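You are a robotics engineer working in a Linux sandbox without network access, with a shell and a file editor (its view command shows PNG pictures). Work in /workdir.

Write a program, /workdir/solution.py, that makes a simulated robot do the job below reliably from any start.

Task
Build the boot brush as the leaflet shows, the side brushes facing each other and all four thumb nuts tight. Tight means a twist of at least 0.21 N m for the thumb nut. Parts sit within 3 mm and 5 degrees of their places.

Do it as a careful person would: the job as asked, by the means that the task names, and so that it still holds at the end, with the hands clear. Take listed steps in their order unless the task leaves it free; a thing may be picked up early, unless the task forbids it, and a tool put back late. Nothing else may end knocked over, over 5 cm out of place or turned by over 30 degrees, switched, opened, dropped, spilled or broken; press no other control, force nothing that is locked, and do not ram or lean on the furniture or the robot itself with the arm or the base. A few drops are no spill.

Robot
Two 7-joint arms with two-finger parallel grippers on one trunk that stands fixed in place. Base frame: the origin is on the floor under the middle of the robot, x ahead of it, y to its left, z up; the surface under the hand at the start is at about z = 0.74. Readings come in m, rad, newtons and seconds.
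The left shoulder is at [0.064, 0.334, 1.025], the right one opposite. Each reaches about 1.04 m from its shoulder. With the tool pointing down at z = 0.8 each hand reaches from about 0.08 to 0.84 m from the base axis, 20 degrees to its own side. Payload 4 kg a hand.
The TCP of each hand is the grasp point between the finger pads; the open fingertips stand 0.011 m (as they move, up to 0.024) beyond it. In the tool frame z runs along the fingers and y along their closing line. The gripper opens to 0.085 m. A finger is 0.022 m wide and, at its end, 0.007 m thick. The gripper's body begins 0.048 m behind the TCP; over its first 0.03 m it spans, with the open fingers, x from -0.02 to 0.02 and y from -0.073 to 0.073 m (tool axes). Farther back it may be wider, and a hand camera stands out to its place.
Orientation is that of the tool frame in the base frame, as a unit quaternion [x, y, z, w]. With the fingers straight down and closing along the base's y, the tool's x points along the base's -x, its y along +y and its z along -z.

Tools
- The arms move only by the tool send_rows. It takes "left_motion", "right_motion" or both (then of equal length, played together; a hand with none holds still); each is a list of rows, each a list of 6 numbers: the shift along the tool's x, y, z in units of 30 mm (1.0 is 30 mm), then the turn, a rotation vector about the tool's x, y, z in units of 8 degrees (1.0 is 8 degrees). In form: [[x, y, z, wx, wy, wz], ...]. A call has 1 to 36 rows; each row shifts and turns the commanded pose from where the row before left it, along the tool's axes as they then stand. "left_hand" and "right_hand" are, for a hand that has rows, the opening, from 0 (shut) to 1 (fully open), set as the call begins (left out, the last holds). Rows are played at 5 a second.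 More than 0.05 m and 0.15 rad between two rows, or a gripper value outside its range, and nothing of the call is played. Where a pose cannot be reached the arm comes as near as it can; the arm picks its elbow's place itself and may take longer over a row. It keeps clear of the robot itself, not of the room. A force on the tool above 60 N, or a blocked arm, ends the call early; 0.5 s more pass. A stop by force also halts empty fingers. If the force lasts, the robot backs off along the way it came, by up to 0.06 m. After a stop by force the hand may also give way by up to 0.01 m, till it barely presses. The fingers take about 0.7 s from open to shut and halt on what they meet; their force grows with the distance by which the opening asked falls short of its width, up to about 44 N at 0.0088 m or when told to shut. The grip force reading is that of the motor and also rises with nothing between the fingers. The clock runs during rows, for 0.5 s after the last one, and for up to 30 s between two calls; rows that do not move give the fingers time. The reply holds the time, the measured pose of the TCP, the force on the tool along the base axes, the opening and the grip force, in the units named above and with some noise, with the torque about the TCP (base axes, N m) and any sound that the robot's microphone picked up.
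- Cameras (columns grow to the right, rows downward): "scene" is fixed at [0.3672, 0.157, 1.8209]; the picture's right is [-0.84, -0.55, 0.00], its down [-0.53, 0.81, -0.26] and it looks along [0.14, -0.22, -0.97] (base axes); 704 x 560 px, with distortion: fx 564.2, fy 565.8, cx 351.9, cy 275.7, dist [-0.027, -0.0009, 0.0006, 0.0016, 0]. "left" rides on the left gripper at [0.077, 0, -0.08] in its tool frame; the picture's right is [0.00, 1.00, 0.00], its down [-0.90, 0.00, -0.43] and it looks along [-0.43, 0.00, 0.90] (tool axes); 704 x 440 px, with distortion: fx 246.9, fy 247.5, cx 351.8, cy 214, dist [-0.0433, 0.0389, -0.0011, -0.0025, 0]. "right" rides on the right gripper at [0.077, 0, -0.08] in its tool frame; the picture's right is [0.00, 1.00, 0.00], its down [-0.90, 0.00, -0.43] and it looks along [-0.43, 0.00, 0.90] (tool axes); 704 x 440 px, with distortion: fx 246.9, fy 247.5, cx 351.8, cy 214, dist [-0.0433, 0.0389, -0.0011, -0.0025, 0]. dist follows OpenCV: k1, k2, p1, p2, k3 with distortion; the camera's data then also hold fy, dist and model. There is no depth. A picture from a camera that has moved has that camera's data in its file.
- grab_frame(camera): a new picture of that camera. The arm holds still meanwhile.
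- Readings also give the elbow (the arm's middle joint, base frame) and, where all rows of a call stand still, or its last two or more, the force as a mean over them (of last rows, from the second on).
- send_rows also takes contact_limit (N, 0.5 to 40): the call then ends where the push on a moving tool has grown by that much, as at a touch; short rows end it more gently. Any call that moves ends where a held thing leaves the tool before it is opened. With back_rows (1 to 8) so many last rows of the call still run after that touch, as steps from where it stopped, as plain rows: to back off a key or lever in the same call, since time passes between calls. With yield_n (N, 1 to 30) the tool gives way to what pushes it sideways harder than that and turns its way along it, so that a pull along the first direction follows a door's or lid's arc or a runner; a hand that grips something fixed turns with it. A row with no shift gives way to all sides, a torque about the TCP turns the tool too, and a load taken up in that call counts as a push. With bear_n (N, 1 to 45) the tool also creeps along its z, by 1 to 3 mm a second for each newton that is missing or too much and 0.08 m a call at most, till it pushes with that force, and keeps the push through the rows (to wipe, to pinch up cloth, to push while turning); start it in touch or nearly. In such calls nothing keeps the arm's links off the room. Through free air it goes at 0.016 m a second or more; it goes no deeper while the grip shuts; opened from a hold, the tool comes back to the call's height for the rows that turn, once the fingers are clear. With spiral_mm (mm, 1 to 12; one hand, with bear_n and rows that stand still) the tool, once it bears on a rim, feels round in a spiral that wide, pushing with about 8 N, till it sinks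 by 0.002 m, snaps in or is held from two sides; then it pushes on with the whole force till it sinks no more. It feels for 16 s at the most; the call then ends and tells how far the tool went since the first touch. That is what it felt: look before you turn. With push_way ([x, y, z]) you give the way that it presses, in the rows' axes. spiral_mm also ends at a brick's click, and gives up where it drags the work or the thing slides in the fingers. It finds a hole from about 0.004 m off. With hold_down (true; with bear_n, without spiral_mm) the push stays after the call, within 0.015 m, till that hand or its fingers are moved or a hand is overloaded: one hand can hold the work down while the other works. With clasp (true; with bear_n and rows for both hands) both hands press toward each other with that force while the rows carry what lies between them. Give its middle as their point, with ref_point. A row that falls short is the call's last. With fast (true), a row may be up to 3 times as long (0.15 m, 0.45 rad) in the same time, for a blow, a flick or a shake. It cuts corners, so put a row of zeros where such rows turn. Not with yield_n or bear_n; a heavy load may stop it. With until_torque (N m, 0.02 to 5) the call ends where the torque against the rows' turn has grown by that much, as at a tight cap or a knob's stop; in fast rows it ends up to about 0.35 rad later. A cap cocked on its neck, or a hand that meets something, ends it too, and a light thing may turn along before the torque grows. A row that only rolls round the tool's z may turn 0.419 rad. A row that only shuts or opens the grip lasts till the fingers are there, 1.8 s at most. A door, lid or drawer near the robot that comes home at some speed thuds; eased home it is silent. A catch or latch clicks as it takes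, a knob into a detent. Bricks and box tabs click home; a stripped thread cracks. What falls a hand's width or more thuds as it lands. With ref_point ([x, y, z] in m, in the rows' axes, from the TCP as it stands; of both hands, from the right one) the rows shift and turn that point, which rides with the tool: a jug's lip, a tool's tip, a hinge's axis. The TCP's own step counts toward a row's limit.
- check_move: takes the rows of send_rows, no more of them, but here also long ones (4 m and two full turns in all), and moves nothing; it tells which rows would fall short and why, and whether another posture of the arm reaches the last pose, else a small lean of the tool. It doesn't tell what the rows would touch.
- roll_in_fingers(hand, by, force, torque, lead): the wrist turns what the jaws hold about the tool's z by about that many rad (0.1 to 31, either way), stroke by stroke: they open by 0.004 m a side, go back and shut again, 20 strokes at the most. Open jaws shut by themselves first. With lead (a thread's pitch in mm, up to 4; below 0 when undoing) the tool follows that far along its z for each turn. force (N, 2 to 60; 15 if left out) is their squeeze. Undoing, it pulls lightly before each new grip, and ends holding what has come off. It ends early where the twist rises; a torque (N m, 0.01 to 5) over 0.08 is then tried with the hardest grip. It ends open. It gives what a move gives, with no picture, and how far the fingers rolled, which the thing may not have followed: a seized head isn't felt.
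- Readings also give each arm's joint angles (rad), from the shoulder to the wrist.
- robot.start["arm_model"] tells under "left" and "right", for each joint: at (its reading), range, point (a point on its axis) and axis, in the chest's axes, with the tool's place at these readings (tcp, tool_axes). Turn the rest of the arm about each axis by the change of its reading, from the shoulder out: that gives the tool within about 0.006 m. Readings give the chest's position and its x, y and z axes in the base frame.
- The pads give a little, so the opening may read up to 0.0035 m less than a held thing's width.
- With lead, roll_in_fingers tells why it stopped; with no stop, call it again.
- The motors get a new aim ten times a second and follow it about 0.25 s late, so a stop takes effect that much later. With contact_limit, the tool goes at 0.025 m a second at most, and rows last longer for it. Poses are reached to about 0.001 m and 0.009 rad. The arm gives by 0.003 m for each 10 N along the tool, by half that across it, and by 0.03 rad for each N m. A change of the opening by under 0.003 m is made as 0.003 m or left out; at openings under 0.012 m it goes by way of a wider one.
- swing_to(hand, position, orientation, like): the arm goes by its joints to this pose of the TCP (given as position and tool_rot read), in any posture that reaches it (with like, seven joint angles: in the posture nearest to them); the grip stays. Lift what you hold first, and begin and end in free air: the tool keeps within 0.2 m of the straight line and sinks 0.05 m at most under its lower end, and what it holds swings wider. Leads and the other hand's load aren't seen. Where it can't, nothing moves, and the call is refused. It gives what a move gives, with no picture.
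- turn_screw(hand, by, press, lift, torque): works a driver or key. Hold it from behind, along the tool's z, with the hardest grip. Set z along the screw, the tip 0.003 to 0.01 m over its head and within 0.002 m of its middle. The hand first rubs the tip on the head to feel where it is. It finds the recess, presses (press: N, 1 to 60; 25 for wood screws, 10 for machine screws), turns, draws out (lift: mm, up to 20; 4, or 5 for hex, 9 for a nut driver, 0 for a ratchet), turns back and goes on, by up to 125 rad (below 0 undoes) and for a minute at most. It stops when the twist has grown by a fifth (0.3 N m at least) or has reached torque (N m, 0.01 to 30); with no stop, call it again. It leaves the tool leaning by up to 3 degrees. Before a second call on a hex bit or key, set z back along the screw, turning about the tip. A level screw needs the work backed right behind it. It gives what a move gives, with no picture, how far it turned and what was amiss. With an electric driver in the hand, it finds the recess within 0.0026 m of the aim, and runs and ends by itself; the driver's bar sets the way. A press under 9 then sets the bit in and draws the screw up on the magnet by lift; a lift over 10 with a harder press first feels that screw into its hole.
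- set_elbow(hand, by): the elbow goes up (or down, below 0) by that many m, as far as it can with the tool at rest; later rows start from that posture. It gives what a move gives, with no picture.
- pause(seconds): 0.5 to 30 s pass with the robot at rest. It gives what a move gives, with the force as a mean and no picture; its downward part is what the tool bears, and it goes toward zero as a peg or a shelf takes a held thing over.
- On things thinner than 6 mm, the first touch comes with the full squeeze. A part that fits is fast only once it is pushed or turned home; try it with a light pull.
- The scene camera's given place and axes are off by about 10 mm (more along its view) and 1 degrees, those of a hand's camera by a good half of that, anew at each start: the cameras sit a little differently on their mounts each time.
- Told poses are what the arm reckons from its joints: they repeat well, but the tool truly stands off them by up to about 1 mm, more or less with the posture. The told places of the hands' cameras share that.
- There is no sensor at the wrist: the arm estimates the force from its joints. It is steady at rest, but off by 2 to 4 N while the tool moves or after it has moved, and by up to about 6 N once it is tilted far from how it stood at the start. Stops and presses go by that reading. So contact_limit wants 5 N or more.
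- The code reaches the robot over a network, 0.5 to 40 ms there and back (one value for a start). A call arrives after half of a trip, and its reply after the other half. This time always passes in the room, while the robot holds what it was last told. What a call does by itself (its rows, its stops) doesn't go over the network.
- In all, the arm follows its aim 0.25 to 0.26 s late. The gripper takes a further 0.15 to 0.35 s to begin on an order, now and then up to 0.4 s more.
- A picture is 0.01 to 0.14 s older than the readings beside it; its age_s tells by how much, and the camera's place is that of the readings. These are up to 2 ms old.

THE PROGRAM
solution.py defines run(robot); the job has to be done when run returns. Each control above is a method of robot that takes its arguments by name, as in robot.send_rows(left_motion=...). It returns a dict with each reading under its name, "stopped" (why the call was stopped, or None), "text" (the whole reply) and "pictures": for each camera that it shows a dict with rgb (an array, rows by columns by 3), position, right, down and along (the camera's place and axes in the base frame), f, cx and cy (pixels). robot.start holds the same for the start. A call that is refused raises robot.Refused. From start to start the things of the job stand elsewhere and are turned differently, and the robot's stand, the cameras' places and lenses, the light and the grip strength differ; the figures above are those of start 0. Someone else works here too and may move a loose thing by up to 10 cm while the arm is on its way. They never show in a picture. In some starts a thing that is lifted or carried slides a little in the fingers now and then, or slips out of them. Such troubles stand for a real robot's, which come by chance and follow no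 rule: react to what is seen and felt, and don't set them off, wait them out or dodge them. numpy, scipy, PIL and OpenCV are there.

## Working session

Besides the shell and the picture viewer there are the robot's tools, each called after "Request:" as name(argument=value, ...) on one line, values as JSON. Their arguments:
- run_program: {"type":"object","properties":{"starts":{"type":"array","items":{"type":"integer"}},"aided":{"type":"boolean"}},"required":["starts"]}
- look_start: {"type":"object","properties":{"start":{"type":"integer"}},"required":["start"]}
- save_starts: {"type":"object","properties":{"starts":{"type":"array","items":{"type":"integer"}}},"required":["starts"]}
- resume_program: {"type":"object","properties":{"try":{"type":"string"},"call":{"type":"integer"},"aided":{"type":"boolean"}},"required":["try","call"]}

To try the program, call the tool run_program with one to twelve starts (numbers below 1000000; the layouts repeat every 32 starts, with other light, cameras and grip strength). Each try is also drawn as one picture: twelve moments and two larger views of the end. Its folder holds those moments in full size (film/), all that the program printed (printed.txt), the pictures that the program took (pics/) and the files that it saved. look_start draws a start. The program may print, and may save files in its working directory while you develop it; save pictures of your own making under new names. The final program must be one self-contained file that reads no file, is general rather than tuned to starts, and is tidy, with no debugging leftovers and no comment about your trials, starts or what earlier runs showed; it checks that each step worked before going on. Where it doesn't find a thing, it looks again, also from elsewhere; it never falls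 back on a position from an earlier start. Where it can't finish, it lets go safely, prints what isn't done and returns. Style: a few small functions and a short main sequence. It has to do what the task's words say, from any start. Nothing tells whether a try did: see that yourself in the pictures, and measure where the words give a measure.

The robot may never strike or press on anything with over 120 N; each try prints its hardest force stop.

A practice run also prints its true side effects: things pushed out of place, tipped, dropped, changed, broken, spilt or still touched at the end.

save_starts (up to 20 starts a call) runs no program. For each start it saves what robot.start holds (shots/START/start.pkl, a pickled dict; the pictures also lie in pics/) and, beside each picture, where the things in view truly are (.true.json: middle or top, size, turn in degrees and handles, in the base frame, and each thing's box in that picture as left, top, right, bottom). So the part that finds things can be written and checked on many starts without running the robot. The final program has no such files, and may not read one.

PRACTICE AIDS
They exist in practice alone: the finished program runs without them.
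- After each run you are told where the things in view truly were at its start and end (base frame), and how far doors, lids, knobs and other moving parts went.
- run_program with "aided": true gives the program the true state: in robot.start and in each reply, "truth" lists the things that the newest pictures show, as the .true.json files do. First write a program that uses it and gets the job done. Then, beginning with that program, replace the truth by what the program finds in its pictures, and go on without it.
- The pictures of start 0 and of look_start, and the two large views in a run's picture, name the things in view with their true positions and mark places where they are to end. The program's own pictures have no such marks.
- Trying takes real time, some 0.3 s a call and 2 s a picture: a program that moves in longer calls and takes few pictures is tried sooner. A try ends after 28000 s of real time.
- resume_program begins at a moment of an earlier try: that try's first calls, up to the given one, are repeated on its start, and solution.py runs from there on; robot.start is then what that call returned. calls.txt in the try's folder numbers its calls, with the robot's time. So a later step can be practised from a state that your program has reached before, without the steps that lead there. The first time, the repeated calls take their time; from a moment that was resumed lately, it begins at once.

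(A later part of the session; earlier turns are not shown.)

Request:
run_program(starts=[256,257,258,259,260,261,262,263,264,269,278,280], aided=true)

```text
start 256: the program ran to its end; ended at 1953 s after 936 calls; force stops 0; side effects: none; picture: runs/024_start256/film.png
truly, at the start (base frame, m): boot brush base middle [0.501, -0.104, 0.79], turned -89.0 degrees; sole brush middle [0.426, 0.264, 0.759], turned -88.0 degrees; sole brush middle [0.708, 0.025, 0.759], turned -165.0 degrees; sole brush middle [0.64, 0.133, 0.759], turned -108.0 degrees; mud bar middle [0.741, 0.193, 0.771], turned -111.0 degrees; side brush middle [0.496, 0.093, 0.76], turned -90.0 degrees; side brush middle [0.662, -0.306, 0.76], turned -89.0 degrees; post spacer middle [0.544, -0.424, 0.757], turned 162.0 degrees; post spacer middle [0.435, -0.346, 0.757], turned -158.0 degrees; post spacer middle [0.489, -0.369, 0.757], turned 11.0 degrees; post spacer middle [0.618, -0.495, 0.757], turned 11.0 degrees; thumb nut middle [0.646, -0.438, 0.748], turned 176.0 degrees; thumb nut middle [0.787, -0.433, 0.748], turned -120.0 degrees; thumb nut middle [0.701, -0.514, 0.748], turned -31.0 degrees; thumb nut middle [0.419, -0.438, 0.748], turned 122.0 degrees; bar block middle [0.741, 0.193, 0.753], turned -21.0 degrees
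truly, at the end (base frame, m): boot brush base middle [0.501, -0.104, 0.79], turned -89.0 degrees; sole brush middle [0.457, -0.105, 0.773], turned -89.0 degrees; sole brush middle [0.582, -0.103, 0.773], turned 91.0 degrees; sole brush middle [0.519, -0.103, 0.773], turned 91.0 degrees; mud bar middle [0.406, -0.106, 0.777], turned -89.0 degrees; side brush middle [0.514, -0.19, 0.809], turned 91.0 degrees; side brush middle [0.512, -0.018, 0.809], turned -89.0 degrees; post spacer middle [0.451, -0.004, 0.772], turned 178.0 degrees; post spacer middle [0.574, -0.203, 0.771], turned -126.0 degrees; post spacer middle [0.57, -0.003, 0.772], turned 87.0 degrees; post spacer middle [0.454, -0.205, 0.771], turned -33.0 degrees; thumb nut middle [0.501, 0.098, 0.748], turned -47.0 degrees; thumb nut middle [0.787, -0.433, 0.748], turned -120.0 degrees; thumb nut middle [0.421, 0.102, 0.748], turned 20.0 degrees; thumb nut middle [0.454, -0.205, 0.837], turned 94.0 degrees

start 257: the program ran to its end; ended at 1515 s after 421 calls; force stops 0; side effects: none; picture: runs/024_start257/film.png
truly, at the start (base frame, m): boot brush base middle [0.579, 0.044, 0.79], turned -170.0 degrees; sole brush middle [0.549, 0.392, 0.759], turned -133.0 degrees; sole brush middle [0.46, 0.334, 0.759], turned 86.0 degrees; sole brush middle [0.675, 0.372, 0.759], turned -84.0 degrees; mud bar middle [0.822, 0.322, 0.771], turned -102.0 degrees; side brush middle [0.618, 0.254, 0.76], turned -99.0 degrees; side brush middle [0.603, -0.192, 0.76], turned 176.0 degrees; post spacer middle [0.776, -0.233, 0.757], turned -127.0 degrees; post spacer middle [0.772, -0.122, 0.757], turned 114.0 degrees; post spacer middle [0.769, 0.059, 0.757], turned -134.0 degrees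; post spacer middle [0.538, -0.339, 0.757], turned 162.0 degrees; thumb nut middle [0.764, -0.287, 0.748], turned -141.0 degrees; thumb nut middle [0.47, -0.367, 0.748], turned 120.0 degrees; thumb nut middle [0.685, -0.207, 0.748], turned 100.0 degrees; thumb nut middle [0.633, -0.355, 0.748], turned -60.0 degrees
truly, at the end (base frame, m): boot brush base middle [0.576, 0.043, 0.79], turned -170.0 degrees; sole brush middle [0.569, 0.086, 0.773], turned -170.0 degrees; sole brush middle [0.58, 0.026, 0.773], turned -170.0 degrees; sole brush middle [0.59, -0.036, 0.773], turned 10.0 degrees; mud bar middle [0.56, 0.138, 0.777], turned -170.0 degrees; side brush middle [0.493, 0.018, 0.809], turned 10.0 degrees; side brush middle [0.663, 0.047, 0.809], turned -171.0 degrees; post spacer middle [0.687, -0.011, 0.771], turned -126.0 degrees; post spacer middle [0.49, -0.044, 0.771], turned 92.0 degrees; thumb nut middle [0.687, -0.011, 0.845], turned -42.0 degrees; thumb nut middle [0.667, 0.108, 0.837], turned 159.0 degrees; thumb nut middle [0.47, 0.075, 0.837], turned 121.0 degrees; thumb nut middle [0.49, -0.044, 0.837], turned -46.0 degrees

start 258: the program ran to its end; ended at 1558 s after 479 calls; force stops 0; side effects: none; picture: runs/024_start258/film.png
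truly, at the start (base frame, m): boot brush base middle [0.633, 0.089, 0.79], turned 178.0 degrees; sole brush middle [0.435, 0.457, 0.759], turned -89.0 degrees; sole brush middle [0.431, 0.149, 0.759], turned 57.0 degrees; sole brush middle [0.585, 0.419, 0.759], turned 123.0 degrees; mud bar middle [0.708, 0.403, 0.771], turned -61.0 degrees; side brush middle [0.471, 0.313, 0.76], turned -88.0 degrees; side brush middle [0.482, -0.152, 0.76], turned -28.0 degrees; post spacer middle [0.532, -0.349, 0.757], turned 116.0 degrees; post spacer middle [0.492, -0.289, 0.757], turned -20.0 degrees; post spacer middle [0.384, -0.068, 0.757], turned -11.0 degrees; post spacer middle [0.626, -0.167, 0.757], turned 65.0 degrees; thumb nut middle [0.669, -0.222, 0.748], turned 58.0 degrees; thumb nut middle [0.655, -0.379, 0.748], turned -158.0 degrees; thumb nut middle [0.668, -0.325, 0.748], turned 75.0 degrees; thumb nut middle [0.377, -0.257, 0.748], turned -98.0 degrees; bar block middle [0.708, 0.403, 0.753], turned 29.0 degrees
truly, at the end (base frame, m): boot brush base middle [0.608, 0.123, 0.79], turned 177.0 degrees; sole brush middle [0.605, 0.043, 0.773], turned 178.0 degrees; sole brush middle [0.607, 0.104, 0.773], turned 178.0 degrees; sole brush middle [0.611, 0.167, 0.773], turned 177.0 degrees; mud bar middle [0.612, 0.218, 0.777], turned -3.0 degrees; side brush middle [0.694, 0.107, 0.809], turned 177.0 degrees; side brush middle [0.522, 0.116, 0.809], turned -3.0 degrees; post spacer middle [0.51, 0.176, 0.771], turned 167.0 degrees; post spacer middle [0.505, 0.056, 0.771], turned 7.0 degrees; post spacer middle [0.705, 0.047, 0.771], turned 78.0 degrees; thumb nut middle [0.71, 0.167, 0.837], turned 54.0 degrees; thumb nut middle [0.705, 0.047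, 0.845], turned -131.0 degrees; thumb nut middle [0.505, 0.056, 0.837], turned 68.0 degrees; thumb nut middle [0.51, 0.176, 0.837], turned -89.0 degrees; bar block middle [0.707, 0.402, 0.753], turned 29.0 degrees

start 259: the program ran to its end; ended at 1419 s after 341 calls; force stops 0; side effects: none; picture: runs/024_start259/film.png
truly, at the start (base frame, m): boot brush base middle [0.599, -0.05, 0.79], turned -90.0 degrees; sole brush middle [0.48, 0.319, 0.759], turned 139.0 degrees; sole brush middle [0.472, 0.184, 0.759], turned -68.0 degrees; sole brush middle [0.704, 0.263, 0.759], turned 92.0 degrees; mud bar middle [0.815, 0.185, 0.771], turned -60.0 degrees; side brush middle [0.667, 0.144, 0.76], turned 78.0 degrees; side brush middle [0.612, -0.312, 0.76], turned -170.0 degrees; post spacer middle [0.795, -0.086, 0.757], turned -132.0 degrees; post spacer middle [0.441, -0.327, 0.757], turned -39.0 degrees; post spacer middle [0.498, -0.472, 0.757], turned -73.0 degrees; post spacer middle [0.513, -0.415, 0.757], turned -168.0 degrees; thumb nut middle [0.47, -0.25, 0.748], turned 38.0 degrees; thumb nut middle [0.778, -0.358, 0.748], turned -123.0 degrees; thumb nut middle [0.571, -0.525, 0.748], turned -34.0 degrees; thumb nut middle [0.735, -0.232, 0.748], turned 94.0 degrees
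truly, at the end (base frame, m): boot brush base middle [0.599, -0.05, 0.79], turned -90.0 degrees; sole brush middle [0.555, -0.05, 0.773], turned 90.0 degrees; sole brush middle [0.617, -0.05, 0.773], turned -90.0 degrees; sole brush middle [0.679, -0.05, 0.773], turned 90.0 degrees; mud bar middle [0.503, -0.05, 0.777], turned -90.0 degrees; side brush middle [0.611, 0.036, 0.809], turned -90.0 degrees; side brush middle [0.611, -0.136, 0.809], turned 90.0 degrees; post spacer middle [0.67, 0.051, 0.771], turned -115.0 degrees; post spacer middle [0.67, -0.15, 0.771], turned 19.0 degrees; post spacer middle [0.55, -0.15, 0.771], turned -73.0 degrees; post spacer middle [0.55, 0.051, 0.771], turned -138.0 degrees; thumb nut middle [0.67, -0.15, 0.837], turned 34.0 degrees; thumb nut middle [0.67, 0.05, 0.837], turned -144.0 degrees; thumb nut middle [0.55, -0.15, 0.837], turned -46.0 degrees; thumb nut middle [0.55, 0.05, 0.837], turned 91.0 degrees

start 260: the program ran to its end; ended at 1397 s after 369 calls; force stops 0; side effects: none; picture: runs/024_start260/film.png
truly, at the start (base frame, m): boot brush base middle [0.552, -0.038, 0.79], turned -174.0 degrees; sole brush middle [0.475, 0.303, 0.759], turned 60.0 degrees; sole brush middle [0.676, 0.278, 0.759], turned -93.0 degrees; sole brush middle [0.782, 0.065, 0.759], turned -164.0 degrees; mud bar middle [0.772, 0.194, 0.771], turned -68.0 degrees; side brush middle [0.61, 0.158, 0.76], turned -98.0 degrees; side brush middle [0.63, -0.23, 0.76], turned -82.0 degrees; post spacer middle [0.572, -0.3, 0.757], turned 58.0 degrees; post spacer middle [0.82, -0.185, 0.757], turned 165.0 degrees; post spacer middle [0.463, -0.235, 0.757], turned 156.0 degrees; post spacer middle [0.412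, -0.238, 0.757], turned -16.0 degrees; thumb nut middle [0.757, -0.149, 0.748], turned 112.0 degrees; thumb nut middle [0.641, -0.368, 0.748], turned -71.0 degrees; thumb nut middle [0.787, -0.358, 0.748], turned -179.0 degrees; thumb nut middle [0.716, -0.444, 0.748], turned 122.0 degrees
truly, at the end (base frame, m): boot brush base middle [0.552, -0.038, 0.79], turned -174.0 degrees; sole brush middle [0.554, -0.057, 0.773], turned 6.0 degrees; sole brush middle [0.548, 0.004, 0.773], turned 6.0 degrees; sole brush middle [0.561, -0.118, 0.773], turned -174.0 degrees; mud bar middle [0.543, 0.056, 0.777], turned 6.0 degrees; side brush middle [0.639, -0.041, 0.809], turned -174.0 degrees; side brush middle [0.468, -0.058, 0.809], turned 6.0 degrees; post spacer middle [0.46, -0.12, 0.771], turned 35.0 degrees; post spacer middle [0.659, -0.099, 0.771], turned 111.0 degrees; post spacer middle [0.448, -0.001, 0.771], turned 179.0 degrees; thumb nut middle [0.659, -0.099, 0.837], turned 112.0 degrees; thumb nut middle [0.646, 0.02, 0.837], turned -70.0 degrees; thumb nut middle [0.46, -0.12, 0.837], turned -146.0 degrees; thumb nut middle [0.447, -0.001, 0.837], turned 140.0 degrees

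start 261: the program ran to its end; ended at 1559 s after 417 calls; force stops 0; side effects: none; picture: runs/024_start261/film.png
truly, at the start (base frame, m): boot brush base middle [0.548, 0.033, 0.79], turned -83.0 degrees; sole brush middle [0.413, 0.359, 0.759], turned 112.0 degrees; sole brush middle [0.529, 0.39, 0.759], turned -92.0 degrees; sole brush middle [0.71, 0.237, 0.759], turned -163.0 degrees; mud bar middle [0.614, 0.412, 0.771], turned -62.0 degrees; side brush middle [0.524, 0.232, 0.76], turned -86.0 degrees; side brush middle [0.559, -0.159, 0.76], turned -94.0 degrees; post spacer middle [0.754, -0.397, 0.757], turned -141.0 degrees; post spacer middle [0.418, -0.166, 0.757], turned 140.0 degrees; post spacer middle [0.36, -0.048, 0.757], turned 180.0 degrees; post spacer middle [0.459, -0.246, 0.757], turned 112.0 degrees; thumb nut middle [0.742, -0.026, 0.748], turned -21.0 degrees; thumb nut middle [0.484, -0.424, 0.748], turned -10.0 degrees; thumb nut middle [0.571, -0.295, 0.748], turned 123.0 degrees; thumb nut middle [0.836, -0.252, 0.748], turned -171.0 degrees; bar block middle [0.614, 0.412, 0.753], turned 28.0 degrees
truly, at the end (base frame, m): boot brush base middle [0.548, 0.033, 0.79], turned -83.0 degrees; sole brush middle [0.628, 0.042, 0.773], turned 97.0 degrees; sole brush middle [0.567, 0.035, 0.773], turned 97.0 degrees; sole brush middle [0.505, 0.028, 0.773], turned -83.0 degrees; mud bar middle [0.453, 0.022, 0.777], turned -83.0 degrees; side brush middle [0.57, -0.051, 0.809], turned 97.0 degrees; side brush middle [0.549, 0.12, 0.809], turned -83.0 degrees; post spacer middle [0.607, 0.142, 0.771], turned -95.0 degrees; post spacer middle [0.512, -0.071, 0.771], turned 162.0 degrees; post spacer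 middle [0.488, 0.126, 0.771], turned -173.0 degrees; post spacer middle [0.631, -0.057, 0.771], turned 179.0 degrees; thumb nut middle [0.607, 0.141, 0.837], turned -55.0 degrees; thumb nut middle [0.512, -0.072, 0.837], turned -19.0 degrees; thumb nut middle [0.488, 0.127, 0.837], turned 116.0 degrees; thumb nut middle [0.631, -0.057, 0.837], turned 161.0 degrees; bar block middle [0.614, 0.411, 0.753], turned 28.0 degrees

start 262: the program ran to its end; ended at 1516 s after 428 calls; force stops 0; side effects: none; picture: runs/024_start262/film.png
truly, at the start (base frame, m): boot brush base middle [0.581, -0.162, 0.79], turned -106.0 degrees; sole brush middle [0.509, 0.125, 0.759], turned 169.0 degrees; sole brush middle [0.499, 0.253, 0.759], turned -138.0 degrees; sole brush middle [0.84, 0.19, 0.759], turned 66.0 degrees; mud bar middle [0.634, 0.225, 0.771], turned -108.0 degrees; side brush middle [0.685, 0.041, 0.76], turned -91.0 degrees; side brush middle [0.513, -0.368, 0.76], turned 83.0 degrees; post spacer middle [0.524, -0.485, 0.757], turned -80.0 degrees; post spacer middle [0.384, -0.438, 0.757], turned -154.0 degrees; post spacer middle [0.393, -0.371, 0.757], turned -160.0 degrees; post spacer middle [0.385, -0.321, 0.757], turned -134.0 degrees; thumb nut middle [0.743, -0.519, 0.748], turned -10.0 degrees; thumb nut middle [0.694, -0.385, 0.748], turned -70.0 degrees; thumb nut middle [0.436, -0.451, 0.748], turned 164.0 degrees; thumb nut middle [0.719, -0.601, 0.748], turned -169.0 degrees; bar block middle [0.634, 0.225, 0.753], turned -18.0 degrees
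truly, at the end (base frame, m): boot brush base middle [0.581, -0.162, 0.79], turned -106.0 degrees; sole brush middle [0.6, -0.167, 0.773], turned -106.0 degrees; sole brush middle [0.54, -0.151, 0.773], turned 74.0 degrees; sole brush middle [0.659, -0.185, 0.773], turned 74.0 degrees; mud bar middle [0.49, -0.135, 0.777], turned 74.0 degrees; side brush middle [0.617, -0.083, 0.809], turned -106.0 degrees; side brush middle [0.569, -0.248, 0.809], turned 74.0 degrees; post spacer middle [0.563, -0.053, 0.771], turned -50.0 degrees; post spacer middle [0.507, -0.245, 0.771], turned 159.0 degrees; post spacer middle [0.678, -0.087, 0.771], turned -62.0 degrees; post spacer middle [0.622, -0.278, 0.771], turned -76.0 degrees; thumb nut middle [0.622, -0.278, 0.837], turned -11.0 degrees; thumb nut middle [0.563, -0.053, 0.837], turned 57.0 degrees; thumb nut middle [0.507, -0.245, 0.837], turned 161.0 degrees; thumb nut middle [0.678, -0.086, 0.837], turned -113.0 degrees

start 263: the program ran to its end; ended at 2144 s after 370 calls; force stops 0; side effects: none; picture: runs/024_start263/film.png
truly, at the start (base frame, m): boot brush base middle [0.551, -0.101, 0.79], turned -91.0 degrees; sole brush middle [0.408, 0.182, 0.759], turned -70.0 degrees; sole brush middle [0.429, 0.341, 0.759], turned 10.0 degrees; sole brush middle [0.543, 0.197, 0.759], turned -68.0 degrees; mud bar middle [0.683, 0.255, 0.771], turned -111.0 degrees; side brush middle [0.579, 0.083, 0.76], turned 83.0 degrees; side brush middle [0.557, -0.338, 0.76], turned -95.0 degrees; post spacer middle [0.448, -0.265, 0.757], turned -43.0 degrees; post spacer middle [0.582, -0.423, 0.757], turned 61.0 degrees; post spacer middle [0.719, -0.425, 0.757], turned -29.0 degrees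; post spacer middle [0.411, -0.505, 0.757], turned -143.0 degrees; thumb nut middle [0.716, -0.26, 0.748], turned 57.0 degrees; thumb nut middle [0.41, -0.401, 0.748], turned 112.0 degrees; thumb nut middle [0.508, -0.458, 0.748], turned -58.0 degrees; thumb nut middle [0.534, -0.588, 0.748], turned -135.0 degrees; bar block middle [0.683, 0.255, 0.753], turned -21.0 degrees
truly, at the end (base frame, m): boot brush base middle [0.552, -0.101, 0.79], turned -91.0 degrees; sole brush middle [0.571, -0.101, 0.773], turned -91.0 degrees; sole brush middle [0.632, -0.103, 0.773], turned 89.0 degrees; sole brush middle [0.508, -0.101, 0.773], turned -90.0 degrees; mud bar middle [0.456, -0.1, 0.777], turned 90.0 degrees; side brush middle [0.563, -0.188, 0.809], turned 89.0 degrees; side brush middle [0.565, -0.015, 0.809], turned -91.0 degrees; post spacer middle [0.622, -0.202, 0.771], turned -30.0 degrees; post spacer middle [0.624, -0.003, 0.771], turned 30.0 degrees; post spacer middle [0.504, -0.001, 0.771], turned 45.0 degrees; post spacer middle [0.502, -0.201, 0.771], turned -116.0 degrees; thumb nut middle [0.504, -0.001, 0.837], turned 55.0 degrees; thumb nut middle [0.624, -0.002, 0.837], turned 123.0 degrees; thumb nut middle [0.502, -0.201, 0.837], turned -55.0 degrees; thumb nut middle [0.622, -0.202, 0.837], turned -121.0 degrees

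start 264: the program ran to its end; ended at 1741 s after 574 calls; force stops 0; side effects: none; picture: runs/024_start264/film.png
truly, at the start (base frame, m): boot brush base middle [0.676, 0.003, 0.79], turned 96.0 degrees; sole brush middle [0.623, 0.45, 0.759], turned 56.0 degrees; sole brush middle [0.57, 0.264, 0.759], turned -68.0 degrees; sole brush middle [0.766, 0.336, 0.759], turned 31.0 degrees; mud bar middle [0.873, 0.227, 0.771], turned -71.0 degrees; side brush middle [0.721, 0.207, 0.76], turned -90.0 degrees; side brush middle [0.726, -0.211, 0.76], turned 78.0 degrees; post spacer middle [0.755, -0.338, 0.757], turned 23.0 degrees; post spacer middle [0.605, -0.452, 0.757], turned -148.0 degrees; post spacer middle [0.628, -0.296, 0.757], turned 30.0 degrees; post spacer middle [0.737, -0.289, 0.757], turned 154.0 degrees; thumb nut middle [0.683, -0.366, 0.748], turned -28.0 degrees; thumb nut middle [0.599, -0.198, 0.748], turned 37.0 degrees; thumb nut middle [0.889, -0.018, 0.748], turned -11.0 degrees; thumb nut middle [1.007, -0.305, 0.748], turned -57.0 degrees
truly, at the end (base frame, m): boot brush base middle [0.61, 0.014, 0.79], turned 99.0 degrees; sole brush middle [0.653, 0.021, 0.773], turned -81.0 degrees; sole brush middle [0.592, 0.011, 0.773], turned -81.0 degrees; sole brush middle [0.53, 0.002, 0.773], turned -81.0 degrees; mud bar middle [0.704, 0.03, 0.777], turned -81.0 degrees; side brush middle [0.586, 0.098, 0.809], turned -81.0 degrees; side brush middle [0.612, -0.072, 0.809], turned 99.0 degrees; post spacer middle [0.555, -0.095, 0.771], turned 153.0 degrees; post spacer middle [0.673, -0.077, 0.771], turned -65.0 degrees; post spacer middle [0.642, 0.121, 0.771], turned 24.0 degrees; post spacer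 middle [0.524, 0.102, 0.771], turned -130.0 degrees; thumb nut middle [0.642, 0.121, 0.837], turned -25.0 degrees; thumb nut middle [0.673, -0.077, 0.837], turned 22.0 degrees; thumb nut middle [0.524, 0.102, 0.837], turned -52.0 degrees

start 269: the program ran to its end; ended at 1660 s after 439 calls; force stops 0; side effects: none; picture: runs/024_start269/film.png
truly, at the start (base frame, m): boot brush base middle [0.638, 0.024, 0.79], turned 103.0 degrees; sole brush middle [0.515, 0.294, 0.759], turned -92.0 degrees; sole brush middle [0.582, 0.278, 0.759], turned -84.0 degrees; sole brush middle [0.55, 0.412, 0.759], turned 18.0 degrees; mud bar middle [0.691, 0.282, 0.771], turned -60.0 degrees; side brush middle [0.429, 0.343, 0.76], turned -4.0 degrees; side brush middle [0.607, -0.265, 0.76], turned -149.0 degrees; post spacer middle [0.724, -0.447, 0.757], turned 19.0 degrees; post spacer middle [0.654, -0.383, 0.757], turned 167.0 degrees; post spacer middle [0.757, -0.198, 0.757], turned 20.0 degrees; post spacer middle [0.8, -0.365, 0.757], turned 18.0 degrees; thumb nut middle [0.463, -0.456, 0.748], turned 80.0 degrees; thumb nut middle [0.415, -0.253, 0.748], turned -24.0 degrees; thumb nut middle [0.458, 0.038, 0.748], turned -38.0 degrees; thumb nut middle [0.813, -0.237, 0.748], turned -107.0 degrees
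truly, at the end (base frame, m): boot brush base middle [0.619, 0.021, 0.79], turned 105.0 degrees; sole brush middle [0.541, 0.001, 0.773], turned -76.0 degrees; sole brush middle [0.661, 0.031, 0.773], turned -76.0 degrees; sole brush middle [0.601, 0.016, 0.773], turned -76.0 degrees; mud bar middle [0.711, 0.045, 0.777], turned -75.0 degrees; side brush middle [0.587, 0.101, 0.809], turned -75.0 degrees; side brush middle [0.63, -0.065, 0.809], turned 105.0 degrees; post spacer middle [0.641, 0.13, 0.771], turned -169.0 degrees; post spacer middle [0.691, -0.064, 0.771], turned -74.0 degrees; post spacer middle [0.525, 0.1, 0.771], turned 32.0 degrees; post spacer middle [0.575, -0.094, 0.771], turned 93.0 degrees; thumb nut middle [0.691, -0.064, 0.837], turned 75.0 degrees; thumb nut middle [0.525, 0.1, 0.837], turned -17.0 degrees; thumb nut middle [0.641, 0.13, 0.837], turned -73.0 degrees; thumb nut middle [0.575, -0.094, 0.837], turned -157.0 degrees; bar block middle [0.69, 0.281, 0.753], turned 30.0 degrees

start 278: the program ran to its end; ended at 1421 s after 364 calls; force stops 0; side effects: none; picture: runs/024_start278/film.png
truly, at the start (base frame, m): boot brush base middle [0.509, -0.029, 0.79], turned 3.0 degrees; sole brush middle [0.432, 0.313, 0.759], turned 124.0 degrees; sole brush middle [0.528, 0.244, 0.759], turned 91.0 degrees; sole brush middle [0.625, 0.355, 0.759], turned -7.0 degrees; mud bar middle [0.809, 0.229, 0.771], turned -106.0 degrees; side brush middle [0.556, 0.141, 0.76], turned -87.0 degrees; side brush middle [0.614, -0.228, 0.76], turned -64.0 degrees; post spacer middle [0.635, -0.367, 0.757], turned -28.0 degrees; post spacer middle [0.466, -0.36, 0.757], turned -80.0 degrees; post spacer middle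 [0.536, -0.418, 0.757], turned -176.0 degrees; post spacer middle [0.402, -0.249, 0.757], turned 150.0 degrees; thumb nut middle [0.407, -0.459, 0.748], turned 33.0 degrees; thumb nut middle [0.736, -0.257, 0.748], turned 21.0 degrees; thumb nut middle [0.696, 0.0, 0.748], turned 23.0 degrees; thumb nut middle [0.463, -0.289, 0.748], turned -144.0 degrees
truly, at the end (base frame, m): boot brush base middle [0.509, -0.029, 0.79], turned 3.0 degrees; sole brush middle [0.512, -0.072, 0.773], turned -177.0 degrees; sole brush middle [0.505, 0.051, 0.773], turned -177.0 degrees; sole brush middle [0.509, -0.011, 0.773], turned 3.0 degrees; mud bar middle [0.514, -0.124, 0.777], turned -177.0 degrees; side brush middle [0.595, -0.012, 0.809], turned -177.0 degrees; side brush middle [0.423, -0.021, 0.809], turned 3.0 degrees; post spacer middle [0.606, 0.048, 0.771], turned 49.0 degrees; post spacer middle [0.405, 0.038, 0.771], turned -64.0 degrees; post spacer middle [0.412, -0.082, 0.771], turned -113.0 degrees; post spacer middle [0.612, -0.072, 0.771], turned 168.0 degrees; thumb nut middle [0.412, -0.082, 0.837], turned -8.0 degrees; thumb nut middle [0.406, 0.038, 0.837], turned -38.0 degrees; thumb nut middle [0.606, 0.048, 0.837], turned 7.0 degrees; thumb nut middle [0.612, -0.072, 0.837], turned -141.0 degrees

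start 280: the program ran to its end; ended at 2038 s after 896 calls; force stops 0; side effects: none; picture: runs/024_start280/film.png
truly, at the start (base frame, m): boot brush base middle [0.711, -0.191, 0.79], turned -90.0 degrees; sole brush middle [0.533, -0.011, 0.759], turned -65.0 degrees; sole brush middle [0.747, 0.104, 0.759], turned -174.0 degrees; sole brush middle [0.593, 0.23, 0.759], turned -63.0 degrees; mud bar middle [0.814, 0.239, 0.771], turned -101.0 degrees; side brush middle [0.694, -0.019, 0.76], turned -89.0 degrees; side brush middle [0.802, -0.429, 0.76], turned 110.0 degrees; post spacer middle [0.503, -0.22, 0.757], turned -11.0 degrees; post spacer middle [0.504, -0.387, 0.757], turned 43.0 degrees; post spacer middle [0.617, -0.384, 0.757], turned -168.0 degrees; post spacer middle [0.662, -0.372, 0.757], turned -164.0 degrees; thumb nut middle [0.52, -0.521, 0.748], turned 88.0 degrees; thumb nut middle [0.672, -0.453, 0.748], turned 88.0 degrees; thumb nut middle [0.871, -0.293, 0.748], turned -75.0 degrees; thumb nut middle [0.49, -0.465, 0.748], turned -115.0 degrees
truly, at the end (base frame, m): boot brush base middle [0.653, -0.219, 0.79], turned -93.0 degrees; sole brush middle [0.671, -0.22, 0.773], turned -93.0 degrees; sole brush middle [0.733, -0.223, 0.773], turned -93.0 degrees; sole brush middle [0.61, -0.217, 0.773], turned -93.0 degrees; mud bar middle [0.537, 0.13, 0.742], turned -120.0 degrees; side brush middle [0.694, -0.019, 0.76], turned -89.0 degrees; side brush middle [0.802, -0.429, 0.76], turned 110.0 degrees; post spacer middle [0.503, -0.22, 0.757], turned -11.0 degrees; post spacer middle [0.504, -0.387, 0.757], turned 43.0 degrees; post spacer middle [0.617, -0.384, 0.757], turned -168.0 degrees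; post spacer middle [0.662, -0.372, 0.757], turned -164.0 degrees; thumb nut middle [0.52, -0.521, 0.748], turned 88.0 degrees; thumb nut middle [0.672, -0.453, 0.748], turned 88.0 degrees; thumb nut middle [0.871, -0.293, 0.748], turned -75.0 degrees; thumb nut middle [0.49, -0.465, 0.748], turned -115.0 degrees
```

```bash
cd /workdir; grep -E "^(Setback|Not fitted|The boot|[A-Za-z]*Error|END)" runs/024_*/log.txt | sed 's/runs.024_start//; s/.log.txt//' | cut -c1-150
```

```text
256:Setback: the fingers missed the thumb nut.
256:Setback: the base is not where it was.
256:Setback: the base is not where it was.
256:Setback: the base is not where it was.
256:Setback: the base is not where it was.
256:Setback: the base is not where it was.
256:Setback: the base is not where it was.
256:Setback: the base is not where it was.
256:Setback: the base is not where it was.
256:Setback: the base is not where it was.
256:Setback: the base is not where it was.
256:Setback: the base is not where it was.
256:Setback: the base is not where it was.
256:Setback: the base is not where it was.
256:Not fitted or not tight: thumb nut, thumb nut, thumb nut.
256:END sim 1952.9 real 2483.7809965610504
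257:Setback: the spacer slipped out of the fingers.
257:Setback: a thumb nut is out of reach.
257:Setback: a thumb nut is out of reach.
257:Setback: a thumb nut is out of reach.
257:Setback: a thumb nut is out of reach.
257:Setback: a thumb nut is out of reach.
257:Setback: a thumb nut is out of reach.
257:Setback: a thumb nut is out of reach.
257:Setback: a thumb nut is out of reach.
257:Setback: a thumb nut is out of reach.
257:Setback: a thumb nut is out of reach.
257:Setback: a thumb nut is out of reach.
257:Setback: a thumb nut is out of reach.
257:Setback: a thumb nut is out of reach.
257:Not fitted or not tight: thumb nut.
257:END sim 1514.7 real 2566.8444604873657
258:Setback: the sole brush slipped out of the fingers.
258:Setback: the sole brush is not where it should be.
258:Setback: the sole brush is not where it should be.
258:Setback: the base is not where it was.
258:Setback: the base is not where it was.
258:Setback: a thumb nut is out of reach.
258:Setback: a thumb nut is out of reach.
258:Setback: a thumb nut is out of reach.
258:Setback: a thumb nut is out of reach.
258:Setback: a thumb nut is out of reach.
258:Setback: a thumb nut is out of reach.
258:Setback: a thumb nut is out of reach.
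258:Setback: a thumb nut is out of reach.
258:Setback: a thumb nut is out of reach.
258:Setback: a thumb nut is out of reach.
258:Setback: a thumb nut is out of reach.
258:Setback: a thumb nut is out of reach.
258:Not fitted or not tight: thumb nut.
258:END sim 1558.3 real 2535.079285144806
259:The boot brush is built.
259:END sim 1419.3 real 2691.3735179901123
260:The boot brush is built.
260:END sim 1396.9 real 2578.4462320804596
261:Setback: the thumb nut slipped out of the fingers.
261:Setback: the base is not where it was.
261:The boot brush is built.
261:END sim 1559.3 real 2659.7131185531616
262:Setback: the spacer does not go home.
262:Setback: the thumb nut is not seen on its seat.
262:The boot brush is built.
262:END sim 1515.6 real 2736.116021156311
263:Setback: the base is not where it was.
263:The boot brush is built.
263:END sim 2144.0 real 4107.942023277283
264:Setback: the sole brush slipped out of the fingers.
264:Setback: the fingers missed the spacer.
264:Setback: the base is not where it was.
264:Setback: the thumb nut is not seen on its seat.
264:Setback: no thumb nut is found that a hand can take.
264:Setback: no thumb nut is found that a hand can take.
264:Setback: no thumb nut is found that a hand can take.
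264:Setback: no thumb nut is found that a hand can take.
264:Setback: no thumb nut is found that a hand can take.
264:Setback: no thumb nut is found that a hand can take.
264:Setback: no thumb nut is found that a hand can take.
264:Setback: no thumb nut is found that a hand can take.
264:Setback: no thumb nut is found that a hand can take.
264:Setback: no thumb nut is found that a hand can take.
264:Setback: no thumb nut is found that a hand can take.
264:Setback: no thumb nut is found that a hand can take.
264:Not fitted or not tight: thumb nut.
264:END sim 1741.1 real 2743.366002559662
269:Setback: the spacer slipped out of the fingers.
269:Setback: the thumb nut slipped out of the fingers.
269:The boot brush is built.
269:END sim 1659.9 real 2688.331267595291
278:Setback: the base is not where it was.
278:The boot brush is built.
278:END sim 1420.9 real 2600.7837562561035
280:Setback: the sole brush slipped out of the fingers.
280:Setback: the mud bar is not where it should be.
280:Setback: the mud bar is not where it should be.
280:Setback: the mud bar is not where it should be.
280:Setback: no mud bar is found that a hand can take.
280:Setback: no mud bar is found that a hand can take.
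280:Setback: no mud bar is found that a hand can take.
280:Setback: no mud bar is found that a hand can take.
280:Setback: the mud bar is not where it should be.
280:Setback: the mud bar is not where it should be.
280:Setback: the mud bar is not where it should be.
280:Setback: the mud bar is not where it should be.
280:Setback: the mud bar is not where it should be.
280:Setback: the mud bar is not where it should be.
280:Not fitted or not tight: mud bar, spacer, spacer, spacer, spacer, side brush, side brush, thumb nut, thumb nut, thumb nut, thumb nut.
280:END sim 2037.8 real 2219.316222190857
```

```bash
cd /workdir; grep -n -A60 "^== 11 thumb nut" runs/024_start256/log.txt | head -150 | cut -c1-230
```

```text
341:== 11 thumb nut
342-  choose_plan [v72 cpu0.3] right thumb nut at [ 700.4  -513.74  740.  ] h0.00 s0.00 lean 0/0 off [ 0.  -0.  28.4] w30+8 goal [450.57  -4.88 836.2 ] h16.14 s0.00 cost 0.04
343-    #245 t659 r 14 {'right_hand': 1.0} p[ 701.3 -512.8  880.4] w85.1 F[-1.1  0.9 -0.8]     
344-  observe [v73 cpu0.1] 4
345-  shows [v73 cpu0.0] True thumb nut edges 0.91 [-0.37  0.03 -0.93] [-0.21  0.23  0.  ] true-est [ 0.71 -0.44 -0.25] yaw -31.0 tilt 0
346-    #247 t661 r 5 {'right_hand': 0.541} p[ 701.2 -512.7  880.6] w46.5 F[-1.1  0.9 -0.8]     
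347-    #248 t663 r 6 {'right_hand': 0.541} p[ 701.1 -512.9  818.8] w46.5 F[-1.   1.4 -0.5]     
348-  observe [v74 cpu0.1] 4
349-  shows [v74 cpu0.0] True thumb nut edges 0.89 [-0.25  0.04 -0.97] [-0.01 -1.01  0.  ] true-est [ 0.44 -0.35 -0.25] yaw -31.0 tilt 0
350-  approach [v74 cpu0.8] right thumb nut at [ 700.56 -513.65  740.  ] h0.00 s0.00 lean 0/0 off [-0.   0.  28.4] w30+8 goal [450.57  -4.88 836.2 ] h-148.86 s0.00 cost 0.01 true-est [ 0.44 -0.35 -0.25] yaw -31.0 tilt 0
351-    #250 t664 r 2  p[ 700.8 -514.7  818.7] w46.5 F[-0.3  1.1 -0.2]     
352-    #251 t667 r 3 {'contact_limit': 10} p[ 700.2 -513.3  767.7] w46.5 F[-1.4  0.4  0. ]     
353-    #252 t669 r 5 {'right_hand': 0.0} p[ 700.3 -513.3  767.9] w0.0 F[-1.6  0.6  0. ]     
354-    #253 t671 r 5 {'right_hand': 0.541} p[ 700.3 -513.3  767.9] w45.9 F[-1.6  0.4  0.1]     
355-    #254 t672 r 3  p[ 700.3 -513.5  818.3] w45.9 F[-0.7  2.  -1.6]     
356-  fit_part SETBACK the fingers missed the thumb nut
357-Setback: the fingers missed the thumb nut.
358-== recover
359-    #255 t674 r 3  p[ 700.4 -513.7  882.2] w45.9 F[-1.5  1.3 -0.3]     
360-    #256 t680 r 26 {'right_hand': 1.0} p[ 469.6 -100.1  939.2] w85.1 F[-2.   0.9 -0.5]     
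361-  place_base [v75 cpu0.1] True edges 0.8 [-1.2  -0.54  0.  ] [ 0.    0.   -0.29]
362-  track_down thumb nut [ 700.56 -513.65  740.  ] h0.00 s0.00 at [ 700.56 -513.65  748.25]
363-    #258 t684 r 16 {'right_hand': 1.0} p[ 682.3 -490.3  895.3] w85.1 F[-0.5  1.6 -0.4]     
364-    #260 t688 r 15 {'right_hand': 1.0} p[ 723.4 -493.3  897.8] w85.1 F[-1.1  0.1 -0.1]     
365-    #262 t692 r 15 {'right_hand': 1.0} p[ 721.7 -534.8  897.9] w85.1 F[-0.5  1.7 -0.1]     
366-    #264 t695 r 15 {'right_hand': 1.0} p[ 680.9 -536.5  897.9] w85.1 F[-0.7  0.8  0.1]     
367-  place_base [v79 cpu0.0] False edges 0.0 [0. 0. 0.] [ 0.  0. -0.]
368-  place_base [v79 cpu0.0] False edges 0.0 [0. 0. 0.] [ 0.  0. -0.]
369-  place_base [v79 cpu0.0] True edges 0.66 [-0.21  7.65  0.  ] [ 0.    0.   -0.78]
370-  locate [v79 cpu1.9] thumb nut [ 611.14 -546.43  740.  ] h175.44 s0.00 foot 0.0 upright True true-est [ 0.86 -0.57 -0.25] yaw -30.0 tilt 0
371-  track_down [v79 cpu2.9] True fitted 11->11
372:== 11 thumb nut
373-  choose_plan [v79 cpu0.3] right thumb nut at [ 611.14 -546.43  740.  ] h175.44 s0.00 lean 0/0 off [-0.   0.  28.4] w30+8 goal [450.91   3.48 836.2 ] h-74.93 s0.00 cost 0.12
374-    #266 t701 r 12 {'right_hand': 1.0} p[ 611.  -546.   880.8] w85.1 F[-2.   0.9 -0.8]     
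375-  observe [v80 cpu0.1] 4
376-  shows [v80 cpu0.0] True thumb nut edges 0.89 [ 0.15 -0.12 -0.84] [ 0.49 -0.09 -0.  ] true-est [ 0.17 -0.23 -0.25] yaw -30.0 tilt 0
377-    #268 t703 r 5 {'right_hand': 0.541} p[ 611.  -546.   880.7] w45.9 F[-2.   0.9 -0.6]     
378-    #269 t705 r 8 {'right_hand': 0.541} p[ 611.4 -547.1  818.8] w45.9 F[-2.1  0.5 -0.9]     
379-  observe [v81 cpu0.1] 4
380-  shows [v81 cpu0.0] True thumb nut edges 0.98 [ 0.09 -0.01 -0.63] [ 0.54  0.84 -0.  ] true-est [-0.11 -0.02 -0.25] yaw -30.0 tilt 0
381-  approach [v81 cpu0.8] right thumb nut at [ 612.11 -546.98  740.  ] h175.44 s0.00 lean 0/0 off [ 0.  -0.  28.4] w30+8 goal [450.91   3.48 836.2 ] h15.07 s0.00 cost 0.03 true-est [-0.11 -0.02 -0.25] yaw -30.0 tilt 0
382-    #271 t707 r 3  p[ 612.8 -547.1  818.9] w45.9 F[ 0.   2.2 -0.7]     
383-    #272 t710 r 3 {'contact_limit': 10} p[ 611.7 -546.7  767.2] w45.9 F[-1.5  0.5 -0.8]     
384-    #273 t711 r 5 {'right_hand': 0.0} p[ 611.8 -546.8  767.4] w29.7 F[-1.5  0.5 -0.6]     
385-    #274 t719 r 36  p[452.4 -14.3 897.2] w29.7 F[-0.5 -0.1 -2.3]     
386-    #275 t720 r 3  p[447.7   3.3 897.9] w29.7 F[ 0.   0.9 -1.5]     
387-  check_load [v82 cpu0.3] thumb nut slid(tool axes) [-0.6   0.05  0.18] [ 0.03  0.05 -0.  ] edges 0.71 true-est [0.77 0.91 1.44] yaw 5.0 tilt 0
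388-  refit_base [v82 cpu0.0] seat moved [ 1.45 -0.37  0.15] [-0.01 -0.    0.12] edges 0.44
389-    #277 t722 r 2  p[452.8   3.2 880.7] w29.7 F[-1.   0.4 -1.2]     
390-  check_load [v83 cpu0.3] thumb nut slid(tool axes) [-0.08  0.06  0.07] [ 0.02  0.04 -0.  ] edges 0.7 true-est [1.72 1.08 1.7 ] yaw 5.0 tilt 1
391-  refit_base SETBACK the base is not where it was
392-  fit_part SETBACK the base is not where it was
393-Setback: the base is not where it was.
394-== recover
395-    #279 t723 r 2  p[452.8   3.5 901.1] w29.7 F[-2.3 -0.3 -2.3]     
396-  place_base [v84 cpu0.1] False edges 0.43 [0. 0. 0.] [ 0.  0. -0.]
397-  resting_pose [v84 cpu0.1] [420. 100. 740.] h30.00 s0.00 can_stand True
398-    #281 t726 r 12  p[419.9 100.1 798.5] w29.7 F[-1.4 -0.3 -1.5]     
399-    #282 t730 r 15 {'contact_limit': 7} p[421.1 100.8 767.4] w29.7 F[-0.2  0.7 -0.8] STOP stopped in row 14 (right hand): the force on the tool change    
400-    #284 t733 r 5 {'right_hand': 0.444} p[421.2 100.9 767.4] w37.5 F[ 0.   1.  -0.7]     
401-    #285 t735 r 7  p[420.8 101.1 817.2] w37.5 F[-1.6  2.6 -1.5]     
402-  observe [v85 cpu0.0] 4
403-  shows [v85 cpu0.0] True thumb nut edges 0.92 [-0.19 -0.   -0.75] [ 0.26 -0.78  0.  ] true-est [-0.53  0.59 -0.25] yaw 20.0 tilt 0
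404-    #287 t740 r 23 {'right_hand': 1.0} p[470.1 -92.3 940.5] w85.1 F[-1.   1.8 -0.9]     
405-  place_base [v86 cpu3.2] False edges 0.35 [0. 0. 0.] [ 0.  0. -0.]
406-    #289 t747 r 15 {'right_hand': 1.0} p[503.6 -65.8 939.5] w85.1 F[-1.1  0.5  0.5]     
407-  place_base [v87 cpu0.1] False edges 0.49 [0. 0. 0.] [ 0.  0. -0.]
408-    #291 t751 r 15 {'right_hand': 1.0} p[531.8 -97.3 939.7] w85.1 F[-0.6  2.1 -1.1]     
409-  place_base [v88 cpu0.1] False edges 0.59 [0. 0. 0.] [ 0.  0. -0.]
410-    #293 t755 r 15 {'right_hand': 1.0} p[ 502.7 -125.8  939.6] w85.1 F[-1.5  1.3 -0.8]     
411-  place_base [v89 cpu0.1] False edges 0.59 [0. 0. 0.] [ 0.  0. -0.]
412-    #295 t758 r 15  p[ 478.6 -530.7 1049.8] w85.1 F[-1.2  1.4 -0.7]     
413-    #296 t762 l 10 {'left_hand': 1.0} p[ 500.   299.8 1030.1] w85.1 F[ 0.7  2.2 -1.7]     
414-  place_base [v90 cpu0.0] False edges 0.59 
415-    #298 t764 l 9 {'left_hand': 1.0} p[ 699.7  299.3 1030.1] w85.1 F[-0.8  1.8 -0.2]     
416-  place_base [v91 cpu0.0] False edges 0.59 
417-    #300 t768 l 13 {'left_hand': 1.0} p[ 449.4   50.4 1029.4] w85.1 F[-0.1  2.8 -3.3]     
418-  place_base [v92 cpu0.0] False edges 0.59 
419-    #302 t770 l 8 {'left_hand': 1.0} p[ 620.5   49.5 1031.3] w85.1 F[0.9 1.1 0.2]     
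420-  place_base [v93 cpu0.1] False edges 0.59 
421-    #304 t774 l 18 {'left_hand': 1.0} p[ 417.9  549.4 1026.9] w85.1 F[ 1.3 -0.6 -0.4]     
422-  place_base [v94 cpu0.0] False edges 0.59 
423-    #306 t777 l 10 {'left_hand': 1.0} p[ 650.   550.6 1029. ] w85.1 F[ 1.4  1.4 -0.5]     
424-  place_base [v95 cpu0.0] False edges 0.59 
425-    #308 t779 l 8  p[ 479.9  529.7 1049.9] w85.1 F[-1.1  1.  -1. ]     
426-    #309 t782 r 10 {'right_hand': 1.0} p[ 499.7 -299.8 1029.7] w85.1 F[-2.   1.8 -0.5]     
427-  place_base [v96 cpu0.0] False edges 0.59 
428-    #311 t784 r 9 {'right_hand': 1.0} p[ 700.7 -299.8 1029.9] w85.1 F[ 0.1  1.1 -1.3]     
429-  place_base [v97 cpu0.1] False edges 0.59 
430-    #313 t788 r 13 {'right_hand': 1.0} p[ 448.5  -51.  1029.6] w85.1 F[-1.2  0.2 -1.1]     
431-  place_base [v98 cpu0.0] False edges 0.59 
432-    #315 t790 r 8 {'right_hand': 1.0} p[ 620.5  -50.1 1029. ] w85.1 F[-0.3  0.6 -0.8]     
--
438:== 11 thumb nut
439-  choose_plan [v101 cpu0.2] right thumb nut at [ 645.26 -438.66  740.  ] h0.00 s0.00 lean 0/0 off [-0.   0.  28.4] w30+8 goal [452.42   3.49 836.2 ] h-149.82 s0.00 cost 0.02
440-    #321 t800 r 9 {'right_hand': 1.0} p[ 645.7 -438.6  881.2] w85.1 F[-1.4  1.5 -1.4]     
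441-  observe [v102 cpu0.0] 4
442-  shows [v102 cpu0.0] True thumb nut edges 0.94 [-0.25  0.   -0.98] [ 0.02 -0.31  0.  ] true-est [ 1.07 -0.25 -0.25] yaw 176.0 tilt 0
443-    #323 t802 r 5 {'right_hand': 0.541} p[ 645.6 -438.8  881.1] w46.5 F[-1.3  1.3 -1.4]     
444-    #324 t803 r 3 {'right_hand': 0.541} p[ 644.9 -437.3  818. ] w46.5 F[-1.1  0.   0.3]     
445-  observe [v103 cpu0.0] 4
446-  shows [v103 cpu0.0] True thumb nut edges 0.95 [-0.22  0.01 -0.79] [ 0.28 -0.69  0.  ] true-est [ 0.87 -0.42 -0.25] yaw 176.0 tilt 0
447-  approach [v103 cpu0.5] right thumb nut at [ 645.13 -437.58  740.  ] h0.00 s0.00 lean 0/0 off [-0.   0.  28.4] w30+8 goal [452.42   3.49 836.2 ] h-149.82 s0.00 cost 0.01 true-est [ 0.87 -0.42 -0.25] yaw 176.0 tilt 0
448-    #326 t804 r 2  p[ 645.  -437.3  818.5] w46.5 F[-1.3 -0.1  0.3]     
449-    #327 t807 r 3 {'contact_limit': 10} p[ 645.  -438.   768.9] w46.5 F[-0.4  1.6 -0.1]     
450-    #328 t809 r 5 {'right_hand': 0.0} p[ 645.  -437.8  768.9] w30.0 F[-0.2  1.7 -0.3]     
451-    #329 t816 r 35  p[452.6   3.  898.4] w30.0 F[-0.6  1.1 -1.8]     
452-  check_load [v104 cpu0.3] thumb nut slid(tool axes) [-1.34  0.15  2.08] [-0.    0.05 -0.  ] edges 0.59 true-est [1.57 1.74 1.83] yaw -154.0 tilt 0
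453-  refit_base [v104 cpu0.0] seat moved [-0.01 -0.5   0.13] [ 0.03 -0.03  0.15] edges 0.41
454-    #331 t818 r 2  p[453.6   5.  882.8] w30.0 F[-1.5  0.3 -2.1]     
455-  check_load [v105 cpu0.3] thumb nut slid(tool axes) [-0.03  0.04 -0.06] [-0.01  0.03 -0.  ] edges 0.61 true-est [1.54 0.79 1.37] yaw -154.0 tilt 0
456-  refit_base SETBACK the base is not where it was
457-  fit_part SETBACK the base is not where it was
458-Setback: the base is not where it was.
459-== recover
460-    #333 t819 r 2  p[453.4   4.5 902.5] w30.0 F[-1.6  1.3 -0.8]     
461-  place_base [v106 cpu0.1] False edges 0.32 [0. 0. 0.] [0. 0. 0.]
462-  resting_pose [v106 cpu0.1] [500. 100. 740.] h-120.00 s0.00 can_stand True
463-    #335 t823 r 14  p[499.7 101.8 800.2] w30.0 F[-1.9  1.9 -0.6]     
464-    #336 t826 r 15 {'contact_limit': 7} p[501.  101.2 768.7] w30.0 F[-1.6  1.4  0.2] STOP stopped in row 15 (right hand): the force on the tool change    
465-    #338 t829 r 5 {'right_hand': 0.447} p[501.1 101.2 768.7] w38.1 F[-1.4  1.6  0. ]     
466-    #339 t831 r 7  p[501.7 101.  819.3] w38.1 F[-0.7  1.  -1. ]     
467-  observe [v107 cpu0.0] 4
468-  shows [v107 cpu0.0] True thumb nut edges 0.89 [-0.   -0.03 -0.52] [ 0.07  1.42 -0.  ] true-est [-0.39  0.74 -0.25] yaw -124.0 tilt 0
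469-    #341 t836 r 19 {'right_hand': 1.0} p[471.  -90.9 939.2] w85.1 F[-1.7  2.  -0.9]     
470-  place_base [v108 cpu3.4] False edges 0.37 [0. 0. 0.] [0. 0. 0.]
471-    #343 t843 r 15 {'right_hand': 1.0} p[503.9 -66.1 940.2] w85.1 F[-2.4  1.6 -1. ]     
472-  place_base [v109 cpu0.1] False edges 0.35 [0. 0. 0.] [0. 0. 0.]
473-    #345 t847 r 15 {'right_hand': 1.0} p[530.7 -96.3 940.6] w85.1 F[-0.9  1.1 -0.9]     
474-  place_base [v110 cpu0.1] False edges 0.6 [0. 0. 0.] [0. 0. 0.]
475-    #347 t850 r 15 {'right_hand': 1.0} p[ 503.4 -125.9  939.7] w85.1 F[-1.   2.2 -1.6]     
476-  place_base [v111 cpu0.1] False edges 0.56 [0. 0. 0.] [0. 0. 0.]
477-    #349 t854 r 15  p[ 479.  -530.4 1049.7] w85.1 F[-1.4  1.4 -0.2]     
478-    #350 t857 l 10 {'left_hand': 1.0} p[ 499.9  299.8 1030.5] w85.1 F[-0.4  0.3 -0.9]     
479-  place_base [v112 cpu0.0] False edges 0.56 
480-    #352 t859 l 9 {'left_hand': 1.0} p[ 699.7  299.5 1029.9] w85.1 F[-0.4  1.7 -1.2]     
481-  place_base [v113 cpu0.1] False edges 0.56 
482-    #354 t862 l 13 {'left_hand': 1.0} p[ 449.6   49.5 1028.3] w85.1 F[-0.2  0.4 -2. ]     
483-  place_base [v114 cpu0.0] False edges 0.56 
484-    #356 t865 l 8 {'left_hand': 1.0} p[ 621.1   50.8 1029.4] w85.1 F[ 0.1  0.2 -2.7]     
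485-  place_base [v115 cpu0.1] False edges 0.56 
486-    #358 t869 l 18 {'left_hand': 1.0} p[ 419.   550.3 1028.5] w85.1 F[-0.3  0.3  0. ]     
487-  place_base [v116 cpu0.0] False edges 0.56 
488-    #360 t872 l 10 {'left_hand': 1.0} p[ 650.6  548.3 1030.3] w85.1 F[-0.2 -0.4 -0.8]     
489-  place_base [v117 cpu0.0] False edges 0.56 
490-    #362 t874 l 8  p[ 479.3  530.8 1049.4] w85.1 F[ 0.6  0.4 -1.5]     
491-    #363 t877 r 10 {'right_hand': 1.0} p[ 499.9 -299.6 1029.1] w85.1 F[-0.4  0.7 -0.2]     
492-  place_base [v118 cpu0.0] False edges 0.56 
493-    #365 t879 r 9 {'right_hand': 1.0} p[ 699.8 -299.9 1030.1] w85.1 F[-0.7  0.3 -0.5]     
494-  place_base [v119 cpu0.1] False edges 0.56 
```

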